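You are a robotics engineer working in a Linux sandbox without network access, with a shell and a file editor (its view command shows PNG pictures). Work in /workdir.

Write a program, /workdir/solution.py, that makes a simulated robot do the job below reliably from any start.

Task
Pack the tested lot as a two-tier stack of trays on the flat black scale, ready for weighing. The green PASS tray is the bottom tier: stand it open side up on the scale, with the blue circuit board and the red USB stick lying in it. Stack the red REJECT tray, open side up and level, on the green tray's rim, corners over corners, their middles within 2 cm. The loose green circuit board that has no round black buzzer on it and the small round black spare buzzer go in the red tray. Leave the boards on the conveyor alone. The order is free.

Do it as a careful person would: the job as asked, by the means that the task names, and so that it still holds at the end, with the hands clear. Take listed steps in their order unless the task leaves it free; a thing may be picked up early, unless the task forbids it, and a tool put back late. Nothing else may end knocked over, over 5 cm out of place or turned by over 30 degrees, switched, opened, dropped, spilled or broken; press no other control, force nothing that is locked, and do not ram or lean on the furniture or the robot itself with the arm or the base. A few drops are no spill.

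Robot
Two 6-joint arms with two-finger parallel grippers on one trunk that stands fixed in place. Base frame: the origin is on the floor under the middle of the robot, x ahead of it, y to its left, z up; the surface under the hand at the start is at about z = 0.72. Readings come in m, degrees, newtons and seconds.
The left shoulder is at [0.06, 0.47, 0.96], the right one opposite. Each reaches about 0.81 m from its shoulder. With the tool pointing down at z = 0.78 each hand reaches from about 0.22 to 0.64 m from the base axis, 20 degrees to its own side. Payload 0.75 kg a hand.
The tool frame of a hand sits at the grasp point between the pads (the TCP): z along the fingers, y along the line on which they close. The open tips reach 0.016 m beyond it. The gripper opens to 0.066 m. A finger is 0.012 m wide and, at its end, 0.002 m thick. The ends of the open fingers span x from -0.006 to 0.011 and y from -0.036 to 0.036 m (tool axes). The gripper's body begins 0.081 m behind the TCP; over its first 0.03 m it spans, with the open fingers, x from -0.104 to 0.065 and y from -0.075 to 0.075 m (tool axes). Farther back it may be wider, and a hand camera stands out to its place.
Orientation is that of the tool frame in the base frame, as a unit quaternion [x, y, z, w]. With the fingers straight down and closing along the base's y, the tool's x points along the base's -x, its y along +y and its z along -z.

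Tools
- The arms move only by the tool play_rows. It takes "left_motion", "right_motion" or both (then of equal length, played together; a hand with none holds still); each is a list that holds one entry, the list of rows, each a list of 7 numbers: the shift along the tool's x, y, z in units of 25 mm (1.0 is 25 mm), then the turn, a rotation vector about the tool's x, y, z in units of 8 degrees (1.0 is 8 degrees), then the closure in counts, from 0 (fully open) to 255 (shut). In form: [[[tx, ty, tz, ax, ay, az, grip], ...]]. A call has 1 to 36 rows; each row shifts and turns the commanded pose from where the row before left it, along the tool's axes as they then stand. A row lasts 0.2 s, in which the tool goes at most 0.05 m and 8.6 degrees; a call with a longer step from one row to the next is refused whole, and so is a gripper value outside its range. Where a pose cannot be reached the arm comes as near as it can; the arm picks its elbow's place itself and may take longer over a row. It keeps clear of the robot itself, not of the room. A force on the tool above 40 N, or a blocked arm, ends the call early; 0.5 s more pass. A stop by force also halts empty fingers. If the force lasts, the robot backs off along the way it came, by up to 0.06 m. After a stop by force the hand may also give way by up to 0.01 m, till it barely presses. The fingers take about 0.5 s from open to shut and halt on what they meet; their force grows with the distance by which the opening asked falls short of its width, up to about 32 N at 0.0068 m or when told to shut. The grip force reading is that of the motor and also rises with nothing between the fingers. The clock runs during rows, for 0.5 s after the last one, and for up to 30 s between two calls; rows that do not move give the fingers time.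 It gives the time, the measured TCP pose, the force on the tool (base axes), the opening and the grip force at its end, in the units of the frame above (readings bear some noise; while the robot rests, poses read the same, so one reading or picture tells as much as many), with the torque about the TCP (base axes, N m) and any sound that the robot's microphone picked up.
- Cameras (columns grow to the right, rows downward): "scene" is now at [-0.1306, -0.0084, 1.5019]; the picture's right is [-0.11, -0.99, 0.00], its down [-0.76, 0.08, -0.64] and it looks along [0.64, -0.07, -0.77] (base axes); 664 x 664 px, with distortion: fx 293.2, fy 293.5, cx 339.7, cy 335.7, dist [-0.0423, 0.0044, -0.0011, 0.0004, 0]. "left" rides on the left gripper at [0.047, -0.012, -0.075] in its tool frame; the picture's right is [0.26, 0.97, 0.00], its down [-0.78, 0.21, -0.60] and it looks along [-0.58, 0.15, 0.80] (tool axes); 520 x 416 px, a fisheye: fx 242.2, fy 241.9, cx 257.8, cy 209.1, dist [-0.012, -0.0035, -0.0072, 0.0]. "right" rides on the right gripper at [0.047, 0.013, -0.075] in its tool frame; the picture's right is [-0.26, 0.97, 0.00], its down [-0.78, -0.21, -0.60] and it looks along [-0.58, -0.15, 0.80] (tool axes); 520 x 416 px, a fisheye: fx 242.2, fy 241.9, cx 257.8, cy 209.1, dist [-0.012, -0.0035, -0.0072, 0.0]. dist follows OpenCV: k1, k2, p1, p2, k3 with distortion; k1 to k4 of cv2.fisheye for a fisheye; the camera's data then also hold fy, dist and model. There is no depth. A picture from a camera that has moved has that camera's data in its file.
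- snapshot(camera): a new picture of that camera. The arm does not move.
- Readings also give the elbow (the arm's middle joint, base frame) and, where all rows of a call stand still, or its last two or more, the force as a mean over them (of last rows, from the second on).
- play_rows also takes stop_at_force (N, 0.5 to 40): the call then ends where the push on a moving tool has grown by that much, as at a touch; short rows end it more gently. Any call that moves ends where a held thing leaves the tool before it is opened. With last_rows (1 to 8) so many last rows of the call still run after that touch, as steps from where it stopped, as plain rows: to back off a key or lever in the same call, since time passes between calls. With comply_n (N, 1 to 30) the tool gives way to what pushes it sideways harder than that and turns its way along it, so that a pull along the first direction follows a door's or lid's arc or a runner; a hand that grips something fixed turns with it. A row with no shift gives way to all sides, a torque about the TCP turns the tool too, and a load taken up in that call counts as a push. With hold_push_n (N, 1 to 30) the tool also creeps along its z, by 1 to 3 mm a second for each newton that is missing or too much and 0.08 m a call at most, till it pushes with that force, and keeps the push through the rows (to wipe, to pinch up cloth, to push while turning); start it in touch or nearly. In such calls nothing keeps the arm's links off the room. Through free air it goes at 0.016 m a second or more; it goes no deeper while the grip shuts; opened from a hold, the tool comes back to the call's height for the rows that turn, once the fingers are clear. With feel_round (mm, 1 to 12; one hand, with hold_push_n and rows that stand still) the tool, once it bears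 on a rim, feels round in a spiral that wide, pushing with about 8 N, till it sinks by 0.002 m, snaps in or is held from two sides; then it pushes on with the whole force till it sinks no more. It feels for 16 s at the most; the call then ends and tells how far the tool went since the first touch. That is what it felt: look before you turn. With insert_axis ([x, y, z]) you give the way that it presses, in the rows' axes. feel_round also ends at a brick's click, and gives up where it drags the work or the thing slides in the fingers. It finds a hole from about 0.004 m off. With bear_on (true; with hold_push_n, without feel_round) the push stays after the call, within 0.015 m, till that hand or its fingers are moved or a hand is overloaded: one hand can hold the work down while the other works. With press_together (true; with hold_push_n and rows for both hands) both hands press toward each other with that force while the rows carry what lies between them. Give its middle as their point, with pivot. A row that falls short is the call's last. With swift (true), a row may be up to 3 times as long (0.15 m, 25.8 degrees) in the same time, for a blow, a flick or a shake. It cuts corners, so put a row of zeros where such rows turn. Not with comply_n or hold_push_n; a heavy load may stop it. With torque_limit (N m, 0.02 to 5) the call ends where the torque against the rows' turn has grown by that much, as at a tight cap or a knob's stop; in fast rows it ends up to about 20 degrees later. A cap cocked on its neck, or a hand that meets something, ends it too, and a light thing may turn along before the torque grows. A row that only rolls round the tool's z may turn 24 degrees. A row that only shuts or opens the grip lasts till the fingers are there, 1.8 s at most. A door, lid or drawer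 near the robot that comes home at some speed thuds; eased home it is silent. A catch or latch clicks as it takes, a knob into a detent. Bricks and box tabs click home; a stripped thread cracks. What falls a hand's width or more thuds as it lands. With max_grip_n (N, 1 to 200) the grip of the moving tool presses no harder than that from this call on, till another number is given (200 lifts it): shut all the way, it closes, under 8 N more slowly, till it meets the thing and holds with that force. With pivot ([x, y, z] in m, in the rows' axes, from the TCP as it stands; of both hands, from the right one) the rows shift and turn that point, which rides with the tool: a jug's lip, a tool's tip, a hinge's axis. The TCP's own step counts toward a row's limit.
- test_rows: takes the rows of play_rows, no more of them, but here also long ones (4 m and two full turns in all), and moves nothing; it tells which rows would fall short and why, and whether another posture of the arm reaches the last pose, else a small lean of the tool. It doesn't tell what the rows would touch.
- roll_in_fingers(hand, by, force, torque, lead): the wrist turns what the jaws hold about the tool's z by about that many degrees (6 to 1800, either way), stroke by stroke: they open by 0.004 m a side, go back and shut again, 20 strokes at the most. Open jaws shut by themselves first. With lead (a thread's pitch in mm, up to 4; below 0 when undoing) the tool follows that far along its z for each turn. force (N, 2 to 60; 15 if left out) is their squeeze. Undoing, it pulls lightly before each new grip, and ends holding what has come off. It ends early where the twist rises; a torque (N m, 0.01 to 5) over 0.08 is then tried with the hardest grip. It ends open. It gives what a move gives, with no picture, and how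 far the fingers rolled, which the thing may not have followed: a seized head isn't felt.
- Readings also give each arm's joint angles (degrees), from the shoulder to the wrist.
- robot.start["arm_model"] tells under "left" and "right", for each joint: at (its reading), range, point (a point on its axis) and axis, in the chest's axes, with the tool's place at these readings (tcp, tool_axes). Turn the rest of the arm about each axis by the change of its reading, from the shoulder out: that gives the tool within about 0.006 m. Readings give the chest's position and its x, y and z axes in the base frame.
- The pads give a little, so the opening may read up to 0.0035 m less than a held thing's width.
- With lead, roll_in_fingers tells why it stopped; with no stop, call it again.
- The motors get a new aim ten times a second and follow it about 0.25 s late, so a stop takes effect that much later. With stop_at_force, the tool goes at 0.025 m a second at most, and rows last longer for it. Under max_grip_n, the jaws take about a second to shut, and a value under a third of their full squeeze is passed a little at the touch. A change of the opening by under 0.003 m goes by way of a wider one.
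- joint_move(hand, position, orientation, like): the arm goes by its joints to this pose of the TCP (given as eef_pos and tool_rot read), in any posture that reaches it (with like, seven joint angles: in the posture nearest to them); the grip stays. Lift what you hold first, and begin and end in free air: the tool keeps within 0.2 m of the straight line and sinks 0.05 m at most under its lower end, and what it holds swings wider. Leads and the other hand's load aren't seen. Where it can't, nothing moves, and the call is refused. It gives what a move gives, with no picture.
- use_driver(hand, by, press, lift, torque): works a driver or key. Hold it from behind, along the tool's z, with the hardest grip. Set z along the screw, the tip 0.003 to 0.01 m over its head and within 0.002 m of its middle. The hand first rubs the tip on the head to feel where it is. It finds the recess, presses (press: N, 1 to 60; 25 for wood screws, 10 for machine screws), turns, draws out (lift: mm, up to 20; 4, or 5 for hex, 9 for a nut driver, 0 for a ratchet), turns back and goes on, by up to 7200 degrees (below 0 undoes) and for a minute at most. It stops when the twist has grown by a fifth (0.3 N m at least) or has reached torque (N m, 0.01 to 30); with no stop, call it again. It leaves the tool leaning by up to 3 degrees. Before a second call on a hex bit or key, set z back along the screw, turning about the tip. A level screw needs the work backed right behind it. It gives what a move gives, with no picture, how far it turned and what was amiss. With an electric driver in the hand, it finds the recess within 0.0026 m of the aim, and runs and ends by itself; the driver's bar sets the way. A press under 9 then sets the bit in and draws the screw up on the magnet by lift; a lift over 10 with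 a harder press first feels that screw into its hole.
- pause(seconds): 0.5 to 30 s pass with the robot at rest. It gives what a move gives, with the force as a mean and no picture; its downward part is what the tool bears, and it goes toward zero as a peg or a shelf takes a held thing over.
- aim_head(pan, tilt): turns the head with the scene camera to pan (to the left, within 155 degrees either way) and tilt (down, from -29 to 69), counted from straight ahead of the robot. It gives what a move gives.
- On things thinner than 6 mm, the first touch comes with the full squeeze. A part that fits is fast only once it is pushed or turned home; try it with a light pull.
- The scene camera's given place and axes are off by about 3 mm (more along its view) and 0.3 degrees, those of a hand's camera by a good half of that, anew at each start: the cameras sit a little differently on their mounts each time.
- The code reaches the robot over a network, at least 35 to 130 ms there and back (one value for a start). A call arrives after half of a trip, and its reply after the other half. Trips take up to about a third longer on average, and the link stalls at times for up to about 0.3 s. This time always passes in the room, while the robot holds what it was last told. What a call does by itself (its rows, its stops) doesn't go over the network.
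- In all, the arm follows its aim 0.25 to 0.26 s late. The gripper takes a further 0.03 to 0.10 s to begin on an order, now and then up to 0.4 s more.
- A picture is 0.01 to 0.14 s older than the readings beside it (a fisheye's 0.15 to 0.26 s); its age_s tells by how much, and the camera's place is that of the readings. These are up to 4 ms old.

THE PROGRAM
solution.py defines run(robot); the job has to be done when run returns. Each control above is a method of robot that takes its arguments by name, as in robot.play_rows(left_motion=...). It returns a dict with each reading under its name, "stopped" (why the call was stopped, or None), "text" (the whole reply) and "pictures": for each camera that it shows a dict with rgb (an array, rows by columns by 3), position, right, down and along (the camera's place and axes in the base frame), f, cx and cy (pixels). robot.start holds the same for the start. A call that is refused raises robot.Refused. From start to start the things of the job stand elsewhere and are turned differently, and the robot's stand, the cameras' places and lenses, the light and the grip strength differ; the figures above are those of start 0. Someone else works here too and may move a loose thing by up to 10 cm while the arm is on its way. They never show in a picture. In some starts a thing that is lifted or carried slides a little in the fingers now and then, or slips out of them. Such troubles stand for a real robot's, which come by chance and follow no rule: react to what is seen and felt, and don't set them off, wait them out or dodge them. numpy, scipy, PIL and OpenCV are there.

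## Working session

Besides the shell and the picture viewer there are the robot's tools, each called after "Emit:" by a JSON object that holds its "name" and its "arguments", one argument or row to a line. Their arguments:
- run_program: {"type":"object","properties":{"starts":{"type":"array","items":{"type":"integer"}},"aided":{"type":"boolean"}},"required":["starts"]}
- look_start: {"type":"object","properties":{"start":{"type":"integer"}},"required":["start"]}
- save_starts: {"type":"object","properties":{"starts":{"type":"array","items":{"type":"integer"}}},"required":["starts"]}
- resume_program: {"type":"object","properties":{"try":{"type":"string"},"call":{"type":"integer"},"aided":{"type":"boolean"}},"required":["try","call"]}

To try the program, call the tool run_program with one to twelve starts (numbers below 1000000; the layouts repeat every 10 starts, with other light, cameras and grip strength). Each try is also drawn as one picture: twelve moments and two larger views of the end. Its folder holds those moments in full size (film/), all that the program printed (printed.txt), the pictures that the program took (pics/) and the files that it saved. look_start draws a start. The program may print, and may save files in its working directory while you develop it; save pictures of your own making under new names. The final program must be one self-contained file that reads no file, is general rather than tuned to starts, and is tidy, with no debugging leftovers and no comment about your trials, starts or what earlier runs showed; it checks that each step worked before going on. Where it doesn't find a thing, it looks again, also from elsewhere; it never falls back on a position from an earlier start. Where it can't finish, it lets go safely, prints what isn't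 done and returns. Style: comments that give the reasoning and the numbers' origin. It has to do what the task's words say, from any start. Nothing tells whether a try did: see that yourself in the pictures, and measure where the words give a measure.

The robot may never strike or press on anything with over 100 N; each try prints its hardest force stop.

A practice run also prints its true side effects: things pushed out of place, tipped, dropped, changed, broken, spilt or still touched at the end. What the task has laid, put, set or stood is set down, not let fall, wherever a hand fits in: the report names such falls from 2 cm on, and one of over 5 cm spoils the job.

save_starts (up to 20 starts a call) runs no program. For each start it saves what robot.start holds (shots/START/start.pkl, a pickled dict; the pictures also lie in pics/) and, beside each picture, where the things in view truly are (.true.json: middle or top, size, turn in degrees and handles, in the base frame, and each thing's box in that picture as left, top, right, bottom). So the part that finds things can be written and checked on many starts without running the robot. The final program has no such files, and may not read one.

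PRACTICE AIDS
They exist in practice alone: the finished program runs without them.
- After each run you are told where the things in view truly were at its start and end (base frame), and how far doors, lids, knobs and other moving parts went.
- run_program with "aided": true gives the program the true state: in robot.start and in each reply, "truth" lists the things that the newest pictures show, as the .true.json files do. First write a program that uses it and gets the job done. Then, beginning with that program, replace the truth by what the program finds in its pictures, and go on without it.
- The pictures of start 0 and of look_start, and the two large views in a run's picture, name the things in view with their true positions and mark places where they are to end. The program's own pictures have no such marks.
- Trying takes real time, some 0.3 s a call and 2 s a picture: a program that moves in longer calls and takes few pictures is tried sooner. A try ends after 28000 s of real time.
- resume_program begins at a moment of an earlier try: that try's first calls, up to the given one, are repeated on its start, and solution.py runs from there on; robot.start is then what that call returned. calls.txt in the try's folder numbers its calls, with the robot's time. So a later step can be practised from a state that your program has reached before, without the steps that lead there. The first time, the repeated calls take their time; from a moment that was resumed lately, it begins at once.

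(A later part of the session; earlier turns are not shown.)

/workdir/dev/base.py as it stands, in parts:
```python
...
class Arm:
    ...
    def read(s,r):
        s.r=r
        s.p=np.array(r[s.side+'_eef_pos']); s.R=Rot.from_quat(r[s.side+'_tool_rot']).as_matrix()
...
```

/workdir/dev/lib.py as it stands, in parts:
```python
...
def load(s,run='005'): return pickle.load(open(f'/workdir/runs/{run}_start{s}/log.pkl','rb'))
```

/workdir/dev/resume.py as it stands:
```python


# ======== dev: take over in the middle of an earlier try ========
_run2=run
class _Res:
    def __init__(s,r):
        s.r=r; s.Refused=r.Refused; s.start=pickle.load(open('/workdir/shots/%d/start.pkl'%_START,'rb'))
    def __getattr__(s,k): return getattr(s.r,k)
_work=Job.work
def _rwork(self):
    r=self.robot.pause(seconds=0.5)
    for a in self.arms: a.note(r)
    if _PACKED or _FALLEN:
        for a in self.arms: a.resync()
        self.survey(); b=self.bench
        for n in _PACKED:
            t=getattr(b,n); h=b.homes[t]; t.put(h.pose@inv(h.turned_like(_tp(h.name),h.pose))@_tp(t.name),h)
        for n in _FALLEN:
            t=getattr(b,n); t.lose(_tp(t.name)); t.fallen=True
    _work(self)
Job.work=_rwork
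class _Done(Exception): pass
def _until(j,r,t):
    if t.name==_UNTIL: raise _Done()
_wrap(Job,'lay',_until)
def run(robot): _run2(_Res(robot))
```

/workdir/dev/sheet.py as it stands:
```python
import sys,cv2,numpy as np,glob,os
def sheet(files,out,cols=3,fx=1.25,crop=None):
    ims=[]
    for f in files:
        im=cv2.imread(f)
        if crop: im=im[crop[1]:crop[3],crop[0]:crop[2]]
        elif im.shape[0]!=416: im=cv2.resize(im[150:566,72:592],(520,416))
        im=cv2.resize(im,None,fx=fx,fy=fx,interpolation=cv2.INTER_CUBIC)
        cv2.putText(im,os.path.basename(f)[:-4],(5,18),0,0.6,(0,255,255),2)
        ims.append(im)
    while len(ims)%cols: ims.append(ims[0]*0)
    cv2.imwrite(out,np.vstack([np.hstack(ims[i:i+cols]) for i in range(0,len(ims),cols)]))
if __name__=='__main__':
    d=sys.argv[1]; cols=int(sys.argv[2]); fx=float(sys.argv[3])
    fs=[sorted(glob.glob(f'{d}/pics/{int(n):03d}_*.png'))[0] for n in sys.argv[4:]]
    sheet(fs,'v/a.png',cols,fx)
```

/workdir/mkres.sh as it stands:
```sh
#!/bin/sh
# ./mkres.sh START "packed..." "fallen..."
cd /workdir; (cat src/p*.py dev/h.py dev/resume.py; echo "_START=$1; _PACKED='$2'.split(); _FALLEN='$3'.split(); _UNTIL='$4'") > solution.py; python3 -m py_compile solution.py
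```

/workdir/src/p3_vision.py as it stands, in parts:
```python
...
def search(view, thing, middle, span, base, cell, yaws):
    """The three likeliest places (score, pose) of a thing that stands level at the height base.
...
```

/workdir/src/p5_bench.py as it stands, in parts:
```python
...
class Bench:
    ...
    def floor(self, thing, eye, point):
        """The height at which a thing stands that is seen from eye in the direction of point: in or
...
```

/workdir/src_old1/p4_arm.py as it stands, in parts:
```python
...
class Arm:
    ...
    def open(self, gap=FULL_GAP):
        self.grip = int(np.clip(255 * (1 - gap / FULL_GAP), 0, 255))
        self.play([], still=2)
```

Emit:
{"name": "resume_program", "arguments": {
  "try": "055_start74111",
  "call": 87,
  "aided": true
}}

```text
start 74111: the program ran to its end; ended at 551 s after 219 calls; force stops 0; side effects: circuit board was let fall 5 cm into its place; picture: runs/059_start74111/film.png
truly, at the start (base frame, m): pass tray middle [0.354, 0.275, 0.737], turned -91.0 degrees; kitchen scale pan top [0.428, 0.056, 0.738], turned -90.0 degrees; circuit board middle [0.486, 0.192, 0.727], turned 86.0 degrees; pass tray top [0.354, 0.275, 0.723], turned -91.0 degrees; usb stick middle [0.46, -0.325, 0.724], turned -70.0 degrees; reject tray middle [0.35, -0.175, 0.737], turned -90.0 degrees; circuit board without a buzzer middle [0.341, 0.479, 0.726], turned 156.0 degrees; reject tray top [0.35, -0.175, 0.723], turned -90.0 degrees; spare buzzer middle [0.465, -0.251, 0.725], turned -47.0 degrees; kitchen scale tare button middle [0.324, 0.001, 0.739], slid to -0.0 (shut 0.0, open 0.002); black stop button middle [0.6, 0.33, 0.779], slid to -0.0 (shut 0.0, open 0.005); green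 start button middle [0.6, 0.39, 0.779], slid to -0.0 (shut 0.0, open 0.005); kitchen scale middle [0.41, 0.056, 0.729], turned -90.0 degrees; station selector middle [0.6, 0.455, 0.784], turned to 60.0 degrees (shut 0.0, open 120.0); red emergency stop middle [0.695, 0.335, 0.799], slid to 0.0 (shut 0.0, open 0.008); number five board carrier middle [0.63, 0.106, 0.733], turned 0.0 degrees
truly, at the end (base frame, m): pass tray middle [0.42, 0.052, 0.755], turned -90.0 degrees; kitchen scale pan top [0.428, 0.056, 0.738], turned -90.0 degrees; pass tray top [0.42, 0.052, 0.741], turned -90.0 degrees; reject tray middle [0.42, 0.05, 0.79], turned -90.0 degrees; circuit board without a buzzer middle [0.423, 0.067, 0.783], turned 0.0 degrees; reject tray top [0.42, 0.05, 0.776], turned -90.0 degrees; spare buzzer middle [0.411, 0.007, 0.782], turned -19.0 degrees; station selector middle [0.6, 0.455, 0.784], turned to 60.0 degrees (shut 0.0, open 120.0); green start button middle [0.6, 0.39, 0.779], slid to -0.0 (shut 0.0, open 0.005); speed dial middle [0.6, 0.525, 0.784], turned to 60.0 degrees (shut 0.0, open 120.0); black stop button middle [0.6, 0.33, 0.779], slid to -0.0 (shut 0.0, open 0.005); direction switch middle [0.6, 0.595, 0.784], turned to 90.0 degrees (shut 0.0, open 90.0); red emergency stop middle [0.695, 0.335, 0.799], slid to 0.0 (shut 0.0, open 0.008)
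truly, parts that move: kitchen scale tare button slides from 0 (shut) to 2 (open) mm: -0 at the start, -0 to -0 on the way, -0 at the end; black stop button slides from 0 (shut) to 5 (open) mm: -0 at the start, -0 to -0 on the way, -0 at the end; green start button slides from 0 (shut) to 5 (open) mm: -0 at the start, -0 to -0 on the way, -0 at the end; station selector turns from 0 (shut) to 120 (open) degrees: 60 at the start, 60 to 60 on the way, 60 at the end; red emergency stop slides from 0 (shut) to 8 (open) mm: 0 at the start, 0 to 0 on the way, 0 at the end; speed dial turns from 0 (shut) to 120 (open) degrees: 60 at the start, 60 to 60 on the way, 60 at the end; direction switch turns from 0 (shut) to 90 (open) degrees: 90 at the start, 90 to 90 on the way, 90 at the end; main switch turns from 0 (shut) to 90 (open) degrees: 90 at the start, 90 to 90 on the way, 90 at the end
Trying again, as a move was stopped in row 9 (right hand): the held thing left the tool; the commanded pose is now the measured one.
```

```bash
cd /workdir; d=$(ls -d runs/*_start74111 | tail -1); echo $d; sed -n 1,26p $d/log.txt | grep -v survey | cut -c1-170; tail -1 $d/log.txt
```

```text
runs/059_start74111
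[14] see left green tray True  0.84 1.00 [0.6 0.6] err [-1.   5.2 -0.   0.2  0. ] shift [ 0.4 10.   1.8] [ 1.9  0.3 -2.7]
[14] see left blue board True ASTRAY 0.72 1.00 [2.  2.8] err [-1.7  5.   1.5  0.5  0. ]
[14] see left USB stick True  0.84 0.90 [3.  2.9] err [-6.7  4.6 -2.3  0.8  0. ]
[15] SOUGHT blue board green tray [-1.7  5.  -1.   0.5  0. ] true tilt 0 z [0.742, 0.755]
[15] PLAN blue board left lean -7 [ -9.6 -24.2  21.2] spot [21.6  0. ]
[17] see left green tray True  0.89 1.00 [0.6 0.6] err [-1.   5.2 -0.   0.2  0. ] shift [0.5 9.2 1.7] [ 2.3  0.2 -2.7]
[17] see left blue board True  0.69 0.95 [1.6 2.2] err [-1.8  5.   1.7  0.4  0. ]
[17] see left USB stick True  0.77 0.85 [3.  2.9] err [-6.2  4.1 -5.5  1.1  0. ]
[20] see left blue board True  0.67 0.97 [1.3 2.3] err [-0.2  4.6 -1.   0.6  0. ]
[22]   refit blue board 0.94 82 [-0.5 -0.  -0.7  1.  -0.2  0.2] err [-0.7  4.5 -1.7  0.8  1. ]
[28] touch left over 8.4 hand-goal [ 0.7 -1.6  7.3 -0.7 -0.4 -0.1] deficits [-0.7 -1.7  0.8  2.6]
[29] picked blue board gap 4.6
[31]   refit blue board 1.00 54 [ 1.4  0.1  0.3  0.1 -0.4  0. ] err [-0.4  5.2 -1.1  0.   0.7]
[31]   refit green tray 0.00 0 None err [-1.   5.2 -0.   0.2  0. ]
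[38] touch left over 9.5 hand-goal [ 7.1 -2.6  9.6 -1.3 -1.   0.1] deficits [-0.7  0.4  1.   5.7]
[43] see left green tray True  0.87 1.00 [0.6 0.6] err [-1.   5.2 -0.   0.2  0. ] shift [0.5 9.2 1.4] [ 2.2  0.3 -2.7]
[43] see left blue board True  0.68 0.99 [1.6 2. ] err [-0.9  5.5  1.7  0.2  0. ]
[43] see left USB stick True  0.91 0.95 [3.  2.9] err [-6.8  6.3  2.8  0.7  0. ]
[43] LAID blue board green tray seat [18.3 -7.1  3.   0.   0. ] true [-18.   7.   4.   0.] tilt 0
[45] PLAN red tray right lean 7 [-78.5  -1.   30. ] spot [0. 0.]
[48] see right red tray True  0.91 1.00 [0.5 0.6] err [-2.7  3.2  0.  -0.2  0. ] shift [-0.8  3.5 -1.5] [-2.2 -1.4  2.2]
[53] TRUE MOVE reject tray [69. 57.  0.] tilt 0
[53]   refit red tray 0.71 24 [55.9 46.1 32.6  1.   0.4  1.2] err None
[219] END cpu 40 t 551.2 | buzzer [43. -9.  4. 71.] tilt 0 | green tray [ 10.  -4.  18. -90.] tilt 0 | USB stick [ 42.  -8.   4. -90.] tilt 0 | blue board [-19.   7.   4.  -1.] tilt 0 | red tray [ 2.  0. 35.  0.] tilt 0 | green board [-17.   3.   4.   0.] tilt 0
```

```bash
cd /workdir && python3 - <<'EOF'
import json,glob,cv2,numpy as np,os
for d in ['runs/055_start74111','runs/056_start74111','shots/74111','runs/059_start74111']:
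    f=d+'/pics/000_left.json'
    if os.path.exists(f):
        j=json.load(open(f)); j=j.get('camera',j); print(d,j['position'],j['along'],j.get('f'))
print(sorted(os.path.basename(f) for f in glob.glob('runs/059_start74111/pics/*.png'))[:14])
EOF
sed -n '83,92p' runs/059_start74111/calls.txt | tr '\n' ';'; head -3 runs/059_start74111/calls.txt; grep "touch" runs/059_start74111/log.txt | cut -c1-150; echo; grep "touch" runs/056_start74111/log.txt | cut -c1-150
```

```text
runs/055_start74111 [0.4008, 0.2454, 1.0373] [0.5668, 0.1581, -0.8086] 242.2
runs/056_start74111 [0.4008, 0.2454, 1.0373] [0.5668, 0.1581, -0.8086] 242.2
shots/74111 [0.4008, 0.2454, 1.0373] [0.5668, 0.1581, -0.8086] 242.2
['117_scene.png', '121_scene.png', '124_left.png', '126_left.png', '130_left.png', '134_left.png', '136_left.png', '146_left.png', '159_left.png', '162_scene.png', '165_right.png', '171_right.png', '175_right.png', '178_right.png']
83 152.3 s play_rows;84 152.3 s snapshot;85 153.7 s play_rows;86 154.5 s joint_move;87 155.6 s play_rows;88 157.2 s pause;89 158.1 s joint_move;90 158.9 s joint_move;91 160.4 s play_rows;92 164.6 s play_rows;1 1.6 s aim_head
2 2.5 s joint_move
3 3.3 s joint_move
[28] touch left over 8.4 hand-goal [ 0.7 -1.6  7.3 -0.7 -0.4 -0.1] deficits [-0.7 -1.7  0.8  2.6]
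[38] touch left over 9.5 hand-goal [ 7.1 -2.6  9.6 -1.3 -1.   0.1] deficits [-0.7  0.4  1.   5.7]
[109] touch right over -0.1 hand-goal [-0.9 -1.6  0.1 -0.5  0.1  0.3] deficits [ 1.2 -0.4  1.   0.9  0.5  1.6  3.9]
[132] touch right over 2.9 hand-goal [-2.1 -1.1  3.   0.1  0.3  0.2] deficits [-0.  -0.5  0.2 -2.9 -0.8  1.4]
[143] touch right over -0.5 hand-goal [ 3.1  1.3 -0.5  0.5 -1.   0. ] deficits [-0.3  1.   1.3  0.2  1.8  0.2  0.8  3.3]
[154] touch right over -0.6 hand-goal [ 1.5  0.1 -0.   0.   0.1  0.5] deficits [ 0.4 -0.3  0.1 -0.7  0.1 -0.4  0.5  2.9]
[168] touch right over 1.0 hand-goal [ 1.2  0.8  0.7  0.4 -0.3 -0.1] deficits [ 1.6  2.1  1.5 -0.8 -1.1  1.4  4. ]
[195] touch left over 3.0 hand-goal [ 1.  -1.1  3.3 -0.3 -0.3 -0.2] deficits [-2.1 -0.2  1.   0.1  1.4  3.6]
[212] touch left over -1.7 hand-goal [ 3.  -2.5 -1.3 -0.9 -0.8  0.1] deficits [-2.  -0.5  1.9  2.3  2.9  3.4  5.6  6.2  8.6 10.8]

[30] touch left over 0.7 hand-goal [ 2.7 -2.1  1.  -0.7 -0.7 -0.5] deficits [-0.1 -0.8 -1.5 -0.2  1.2  2.3  4.1  6.3]
[51] touch right over 4.6 hand-goal [ 0.4  0.3  4.8 -0.1 -0.3 -0. ] deficits [ 0.8  0.7 -0.4  0.3  0.9  3.2  5.6]
[64] touch right over 2.4 hand-goal [ 3.3  2.8  2.7  0.7 -0.6  0.2] deficits [0.9 2.8 2.9 1.9 0.7 3.  5.4]
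[88] touch left over 2.5 hand-goal [ 0.9  0.1  2.9 -0.1 -0.   0.1] deficits [-1.2 -0.3  1.   0.9  0.6  2.3  4.7]
[101] touch left over -1.2 hand-goal [ 2.6 -2.4 -1.  -0.6 -0.7  0. ] deficits [-3.1  1.7  1.4  0.2  1.6  3.   4.9]
[134] touch right over 1.0 hand-goal [-0.8 -0.3  0.9 -0.2  0.2 -0.1] deficits [-0.7 -2.4 -2.  -0.2  1.7]
[159] touch right over 2.4 hand-goal [ 2.5  0.4  2.5  0.5 -0.7 -0.3] deficits [-0.8  2.   2.1  3.   2.5  3.   4.3  6.7]
[172] touch right over 1.5 hand-goal [ 0.6  0.9  1.6  0.2 -0.5 -0. ] deficits [ 1.6  1.   1.3 -1.8 -0.5  2. ]
[201] touch left over 2.7 hand-goal [ 7.9  0.5  3.5  0.4 -1.4  0. ] deficits [-1.3  0.9  1.9  2.2  4.3  3.7  5.5  7.5]
[215] touch left over -1.3 hand-goal [ 3.6 -1.6 -0.9 -1.3 -0.6  0.2] deficits [ 0.6 -2.   2.2 -1.1  2.4  1.1  3.1  4.2]
```

```bash
cd /workdir && python3 - <<'EOF'
import sys; sys.path.insert(0,'dev')
from sheet import sheet
a='runs/055_start74111/pics/';b='runs/059_start74111/pics/'
sheet([a+'117_left.png',b+'126_left.png',b+'136_left.png',b+'146_left.png',b+'159_left.png',a+'105_left.png'],'v/a.png',3,1.0)
EOF
```

```text
(no output)
```

View /workdir/v/a.png

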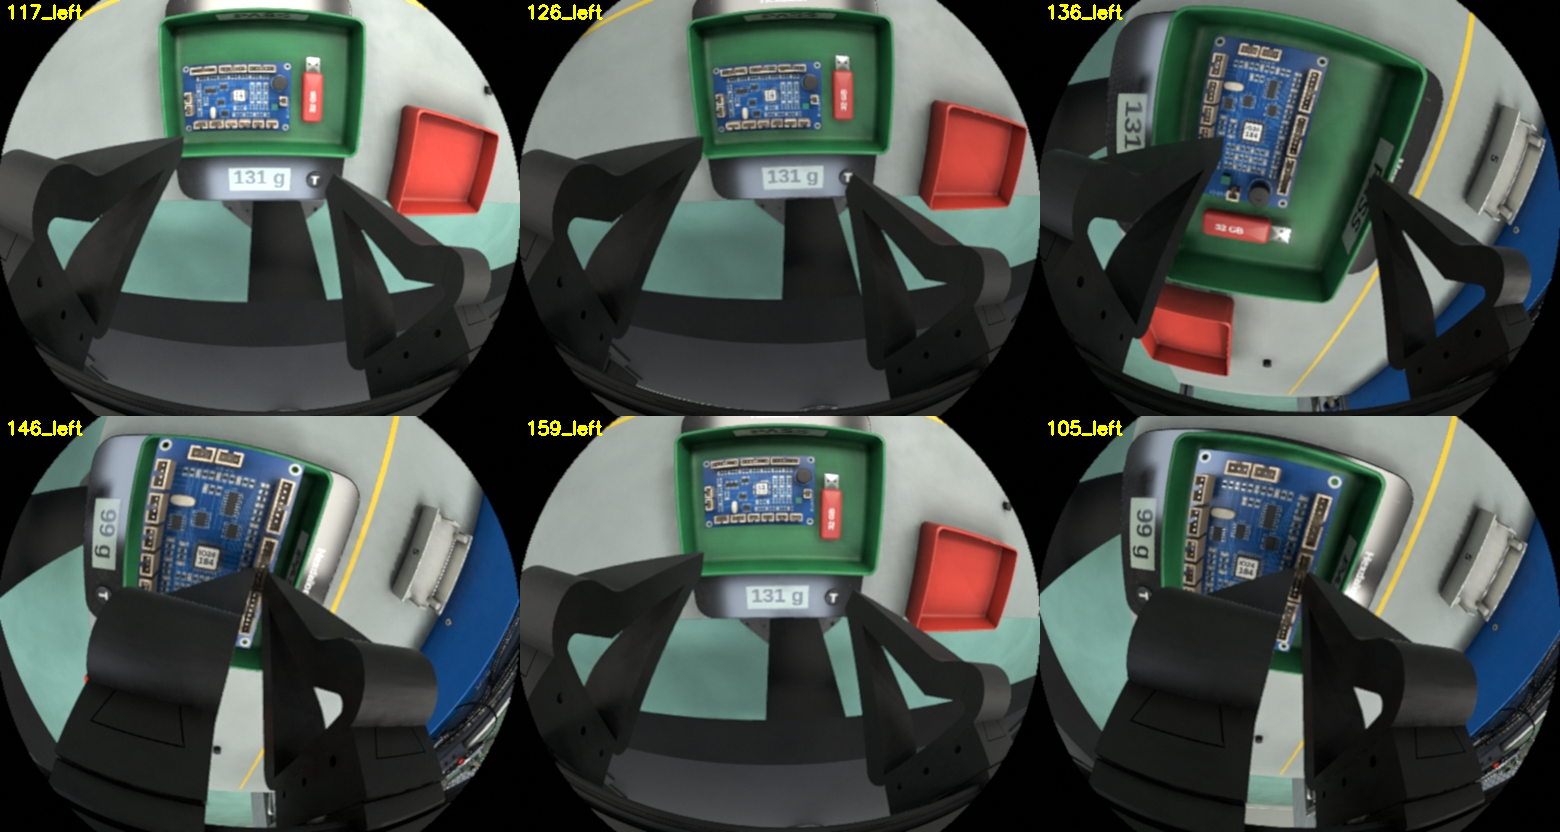

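```bash
cd /workdir && printf 'def run(robot):\n    robot.pause(seconds=1)\n' > solution.py
```

```text
(no output)
```

Emit:
{"name": "resume_program", "arguments": {
  "try": "055_start74111",
  "call": 87,
  "aided": true
}}

```text
start 74111: the program ran to its end; ended at 157 s after 1 calls; force stops 0; side effects: board was dropped, not set down; circuit board was let fall 6 cm into its place; picture: runs/060_start74111/film.png
truly, at the start (base frame, m): pass tray middle [0.354, 0.275, 0.737], turned -91.0 degrees; kitchen scale pan top [0.428, 0.056, 0.738], turned -90.0 degrees; circuit board middle [0.486, 0.192, 0.727], turned 86.0 degrees; pass tray top [0.354, 0.275, 0.723], turned -91.0 degrees; usb stick middle [0.46, -0.325, 0.724], turned -70.0 degrees; reject tray middle [0.35, -0.175, 0.737], turned -90.0 degrees; circuit board without a buzzer middle [0.341, 0.479, 0.726], turned 156.0 degrees; reject tray top [0.35, -0.175, 0.723], turned -90.0 degrees; spare buzzer middle [0.465, -0.251, 0.725], turned -47.0 degrees; kitchen scale tare button middle [0.324, 0.001, 0.739], slid to -0.0 (shut 0.0, open 0.002); black stop button middle [0.6, 0.33, 0.779], slid to -0.0 (shut 0.0, open 0.005); green start button middle [0.6, 0.39, 0.779], slid to -0.0 (shut 0.0, open 0.005); kitchen scale middle [0.41, 0.056, 0.729], turned -90.0 degrees; station selector middle [0.6, 0.455, 0.784], turned to 60.0 degrees (shut 0.0, open 120.0); red emergency stop middle [0.695, 0.335, 0.799], slid to 0.0 (shut 0.0, open 0.008); number five board carrier middle [0.63, 0.106, 0.733], turned 0.0 degrees
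truly, at the end (base frame, m): pass tray middle [0.419, 0.053, 0.755], turned -90.0 degrees; kitchen scale pan top [0.428, 0.056, 0.738], turned -90.0 degrees; circuit board middle [0.406, 0.076, 0.749], turned -1.0 degrees; pass tray top [0.419, 0.053, 0.741], turned -90.0 degrees; usb stick middle [0.412, 0.01, 0.746], turned 0.0 degrees; reject tray middle [0.35, -0.175, 0.737], turned -90.0 degrees; circuit board without a buzzer middle [0.341, 0.479, 0.726], turned 156.0 degrees; reject tray top [0.35, -0.175, 0.723], turned -90.0 degrees; kitchen scale middle [0.41, 0.056, 0.729], turned -90.0 degrees; kitchen scale tare button middle [0.324, 0.001, 0.739], slid to -0.0 (shut 0.0, open 0.002); number five board carrier middle [0.63, 0.106, 0.733], turned 0.0 degrees; red emergency stop middle [0.695, 0.335, 0.799], slid to 0.0 (shut 0.0, open 0.008); right amplifier lead middle [0.786, -0.057, 0.814]; left switch lead middle [0.774, 0.267, 0.853]; left cylinder cable middle [0.782, 0.309, 0.851]; right cylinder cable middle [0.782, -0.191, 0.851]
truly, parts that move: kitchen scale tare button slides from 0 (shut) to 2 (open) mm: -0 at the start, -0 to -0 on the way, -0 at the end; black stop button slides from 0 (shut) to 5 (open) mm: -0 at the start, -0 to -0 on the way, -0 at the end; green start button slides from 0 (shut) to 5 (open) mm: -0 at the start, -0 to -0 on the way, -0 at the end; station selector turns from 0 (shut) to 120 (open) degrees: 60 at the start, 60 to 60 on the way, 60 at the end; red emergency stop slides from 0 (shut) to 8 (open) mm: 0 at the start, 0 to 0 on the way, 0 at the end
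```

```bash
cd /workdir && ./mkres.sh 74111 "stick" "blue" "blue board"
```

```text
(no output)
```

Emit:
{"name": "resume_program", "arguments": {
  "try": "055_start74111",
  "call": 87,
  "aided": true
}}

```text
start 74111: the program ran to its end; ended at 304 s after 70 calls; force stops 0; side effects: circuit board was let fall 5 cm into its place; picture: runs/061_start74111/film.png
truly, at the start (base frame, m): pass tray middle [0.354, 0.275, 0.737], turned -91.0 degrees; kitchen scale pan top [0.428, 0.056, 0.738], turned -90.0 degrees; circuit board middle [0.486, 0.192, 0.727], turned 86.0 degrees; pass tray top [0.354, 0.275, 0.723], turned -91.0 degrees; usb stick middle [0.46, -0.325, 0.724], turned -70.0 degrees; reject tray middle [0.35, -0.175, 0.737], turned -90.0 degrees; circuit board without a buzzer middle [0.341, 0.479, 0.726], turned 156.0 degrees; reject tray top [0.35, -0.175, 0.723], turned -90.0 degrees; spare buzzer middle [0.465, -0.251, 0.725], turned -47.0 degrees; kitchen scale tare button middle [0.324, 0.001, 0.739], slid to -0.0 (shut 0.0, open 0.002); black stop button middle [0.6, 0.33, 0.779], slid to -0.0 (shut 0.0, open 0.005); green start button middle [0.6, 0.39, 0.779], slid to -0.0 (shut 0.0, open 0.005); kitchen scale middle [0.41, 0.056, 0.729], turned -90.0 degrees; station selector middle [0.6, 0.455, 0.784], turned to 60.0 degrees (shut 0.0, open 120.0); red emergency stop middle [0.695, 0.335, 0.799], slid to 0.0 (shut 0.0, open 0.008); number five board carrier middle [0.63, 0.106, 0.733], turned 0.0 degrees
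truly, at the end (base frame, m): pass tray middle [0.419, 0.053, 0.755], turned -90.0 degrees; kitchen scale pan top [0.428, 0.056, 0.738], turned -90.0 degrees; circuit board middle [0.42, 0.072, 0.749], turned -1.0 degrees; pass tray top [0.419, 0.053, 0.741], turned -90.0 degrees; usb stick middle [0.412, 0.01, 0.746], turned 0.0 degrees; reject tray middle [0.35, -0.175, 0.737], turned -90.0 degrees; circuit board without a buzzer middle [0.341, 0.479, 0.726], turned 156.0 degrees; reject tray top [0.35, -0.175, 0.723], turned -90.0 degrees; spare buzzer middle [0.465, -0.251, 0.725], turned -47.0 degrees; kitchen scale middle [0.41, 0.056, 0.729], turned -90.0 degrees; kitchen scale tare button middle [0.324, 0.001, 0.739], slid to -0.0 (shut 0.0, open 0.002); right amplifier lead middle [0.786, -0.057, 0.814]; red emergency stop middle [0.695, 0.335, 0.799], slid to 0.0 (shut 0.0, open 0.008); left switch lead middle [0.774, 0.267, 0.853]
truly, parts that move: kitchen scale tare button slides from 0 (shut) to 2 (open) mm: -0 at the start, -0 to -0 on the way, -0 at the end; black stop button slides from 0 (shut) to 5 (open) mm: -0 at the start, -0 to -0 on the way, -0 at the end; green start button slides from 0 (shut) to 5 (open) mm: -0 at the start, -0 to -0 on the way, -0 at the end; station selector turns from 0 (shut) to 120 (open) degrees: 60 at the start, 60 to 60 on the way, 60 at the end; red emergency stop slides from 0 (shut) to 8 (open) mm: 0 at the start, 0 to 0 on the way, 0 at the end; speed dial turns from 0 (shut) to 120 (open) degrees: 60 at the start, 60 to 60 on the way, 60 at the end; direction switch turns from 0 (shut) to 90 (open) degrees: 90 at the start, 90 to 90 on the way, 90 at the end
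Trying again, as the fingers missed the blue board.
CRASH     self.lay(thing)
    ~~~~~~~~^^^^^^^
  File "solution.py", line 1858, in g
    r=f(self,*a,**k); after(self,r,*a); return r
                      ~~~~~^^^^^^^^^^^
  File "solution.py", line 1928, in _until
    if t.name==_UNTIL: raise _Done()
                       ^^^^^^^^^^^^^
<run_path>._Done
```

```bash
cd /workdir && cp dev/final_v6.py solution.py; d=$(ls -d runs/*_start74111 | tail -1); echo $d; grep "touch\|LAID\|refit\|picked\|SOUND" $d/log.txt | cut -c1-170; grep SOUND runs/059_start74111/log.txt
```

```text
runs/061_start74111
[22]   refit blue board 0.94 82 [-0.2 -0.  -1.   0.8 -0.4  0.2] err [-0.5  4.5 -1.6  0.8  0.9]
[28] touch left over 9.4 hand-goal [ 1.4 -2.9  9.8 -0.4 -0.5 -0.1] deficits [ 1.3 -1.1  1.4  2.9]
[42]   refit blue board 0.91 69 [-0.   0.3 -1.4 -0.2 -0.1 -0. ] err [ 0.3  6.1 -0.3  0.3  0.3]
[50] touch left over 5.0 hand-goal [ 2.  -1.   5.1 -0.5 -0.5  0. ] deficits [0.2 0.4 0.9 0.3 1.7 3.5]
[51] picked blue board gap 4.6
[53]   refit blue board 1.00 39 [ 2.9 -0.3 -1.1  0.1 -0.   0.1] err [-0.4  5.5 -0.2  0.8  0.6]
[53]   refit green tray 1.00 36 [ 2.1  1.8  0.9  0.1 -0.   0.4] err [1.1 6.4 0.9 0.2 0.1]
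[64] touch left over 0.1 hand-goal [ 0.5 -1.5  0.1 -0.3 -0.3 -0.1] deficits [ 1.1 -0.4 -0.4 -0.1  1.   1.3  4.   5.6]
[70] LAID blue board green tray seat [19.7 -0.5  3.  -0.3  0. ] true [-19.   1.   4.  -1.] tilt 0
```

```bash
cd /workdir
cat > dev/w2.py <<'EOF'
import re,glob,numpy as np,sys
np.set_printoptions(precision=1,suppress=True,linewidth=190)
num=lambda s:np.array(s.split(),float)
H={};P={};L={}
for f in sorted(sum([glob.glob('/workdir/runs/%s_*/log.txt'%b) for b in sys.argv[1:]],[])):
    ls=open(f).read().split('\n')
    for i,l in enumerate(ls):
        m=re.search(r'picked (.*) gap',l)
        if not m or 'tray' in m[1]: continue
        k=m[1].split()[-1]; t=[x for x in ls[i-3:i] if 'touch' in x]
        if not t: continue
        over=num(re.search(r'hand-goal \[(.*?)\]',t[-1])[1])[2]; P.setdefault(k,[]).append(over)
        r=re.search(r'refit %s \S+ \d+ \[(.*?)\] err \[(.*?)\]'%m[1],ls[i+1])
        if r:
            d,e=num(r[1]),num(r[2]); H.setdefault(k,[]).append((d[2],np.hypot(*d[3:5]),e[2],over-d[2]))
        t=[x for x in ls[i+1:i+5] if 'touch' in x]
        if t: L.setdefault(k,[]).append(float(re.search(r'over (\S+)',t[0])[1]))
q=lambda a:np.percentile(a,[0,5,50,95,100])
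for k in H:
    h=np.array(H[k]); print(k,len(h),'pick over',q(P[k]),'lay over',q(L[k]),'\n   held dz',q(h[:,0]),'tilt',q(h[:,1]),'seen-true z',q(h[:,2]),'hang below nominal',q(h[:,3]))
EOF
python3 dev/w2.py '04[0-9]' 050 056 058
```

```text
stick 29 pick over [2.2 2.7 4.7 6.3 6.6] lay over [-3.3 -2.1  0.4  5.1  7.4] 
   held dz [0.4 0.5 2.7 5.1 5.5] tilt [0.1 0.1 2.  3.4 4.3] seen-true z [-3.4 -2.3  0.1  4.3  6.8] hang below nominal [-1.2 -1.   1.6  4.8  5.4]
board 57 pick over [-2.5 -1.4  3.   6.   6.7] lay over [-5.  -2.1  0.5  6.1  8.6] 
   held dz [-4.1 -2.7 -0.4  0.9  4.1] tilt [0.1 0.2 0.9 2.5 3.1] seen-true z [-5.2 -1.1  1.2  5.4 11.7] hang below nominal [-2.2 -1.6  3.8  6.8  8. ]
buzzer 23 pick over [-2.6 -1.6  0.4  5.   5.8] lay over [-7.2 -1.4  2.4  7.9 10.1] 
   held dz [-3.3 -3.1 -1.8  0.4  0.6] tilt [0.  0.  0.1 0.4 0.4] seen-true z [-6.1 -2.4 -0.4  5.   8.8] hang below nominal [-0.8 -0.4  2.9  6.3  6.7]
```

```bash
cd /workdir && cat > dev/w3.py <<'EOF'
import re,glob,numpy as np,sys
np.set_printoptions(precision=1,suppress=True,linewidth=190)
num=lambda s:np.array(s.split(),float)
R={};early=[];n=0
for f in sorted(sum([glob.glob('/workdir/runs/%s_*/log.txt'%b) for b in sys.argv[1:]],[])):
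    ls=open(f).read().split('\n')
    for i,l in enumerate(ls):
        if 'touch' in l:
            n+=1; o=float(re.search(r'over (\S+)',l)[1])
            if o>6.4: early.append('%s %s'%(o,re.search(r'deficits (.*)',l)[1]))
        m=re.search(r'picked (.*) gap',l)
        if not m or 'tray' in m[1]: continue
        t=[x for x in ls[i-3:i] if 'touch' in x]; t2=[x for x in ls[i+1:i+5] if 'touch' in x]
        r=re.search(r'refit %s \S+ \d+ \[(.*?)\] err \[(.*?)\]'%m[1],ls[i+1])
        if not(t and t2 and r): continue
        over=num(re.search(r'hand-goal \[(.*?)\]',t[-1])[1])[2]; d,e=num(r[1]),num(r[2])
        R.setdefault(m[1].split()[-1],[]).append((d[2]-e[2],over))   # true underside minus believed, at the end of the carry
q=lambda a:np.percentile(a,[0,5,50,95,100])
for k,v in R.items():
    v=np.array(v); print(k,len(v),'true-believed',q(v[:,0]),'sd %.1f'%v[:,0].std(),'| nominal grip',q(v[:,0]-v[:,1]),'sd %.1f'%(v[:,0]-v[:,1]).std(),'| half sd %.1f'%(v[:,0]-v[:,1]/2).std())
print(n,len(early)); print('\n'.join(early[:16]))
EOF
python3 dev/w3.py '04[0-9]'; python3 dev/w3.py 050 056 058 | head -12
```

```text
stick 16 true-believed [-4.2 -2.3  3.2  4.9  4.9] sd 2.4 | nominal grip [-9.5 -8.6 -1.7  1.3  2.4] sd 3.1 | half sd 2.7
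board 30 true-believed [-10.3  -8.6  -1.9   0.8   3.9] sd 2.9 | nominal grip [-12.1  -9.9  -5.4   0.5   2.1] sd 3.2 | half sd 2.8
buzzer 11 true-believed [-8.2 -7.  -2.6  0.9  1. ] sd 2.7 | nominal grip [-8.6 -8.2 -3.7  0.2  1.1] sd 2.9 | half sd 2.6
242 15
8.6 [0.2 0.3 1.5 4.1]
7.4 [-0.1  1.3  1.1  2.9  5.5]
6.7 [ 0.1  1.3 -0.4  0.5  2.7]
7.1 [-1.5  0.5  0.1  2.   4.6]
7.5 [0.6 0.1 0.5 2.9 5.5]
8.1 [ 1.7 -0.4 -0.6  1.8  4.1]
6.9 [-1.7  0.8  1.8  4.1]
6.7 [ 2.  -0.5 -1.2  0.2  2.7]
6.6 [ 3.7 -1.2 -0.8  0.1  2.6]
8.0 [-0.3 -1.7 -0.5  1.8]
8.1 [-0.1 -0.8  1.6  3.7]
6.8 [-2.3  2.3  1.3  2.7  5.1]
10.1 [2.3 0.3 2.9 5.6]
9.4 [-0.3 -0.7  1.5  3.2]
6.9 [-0.2 -0.1  0.7  0.4  3.   5.6]
stick 13 true-believed [-2.5 -0.8  3.2  4.4  4.9] sd 1.9 | nominal grip [-7.4 -4.6 -1.2  0.6  1.6] sd 2.0 | half sd 1.9
board 26 true-believed [-6.3 -6.1 -2.1  1.4  5.7] sd 2.6 | nominal grip [-9.5 -8.3 -5.  -1.9  3. ] sd 2.5 | half sd 2.5
buzzer 12 true-believed [-7.3 -5.9 -1.4  1.8  4.5] sd 2.6 | nominal grip [-9.9 -8.5 -3.5  0.9  1.3] sd 3.1 | half sd 2.7
146 4
8.4 [-1.8  0.4  2.2  3.7]
6.7 [ 0.6 -1.5  1.4  2.2]
12.1 [-1.5  2.6  1.4  9.1]
7.4 [-0.5 -0.1  0.2  3.4]
```

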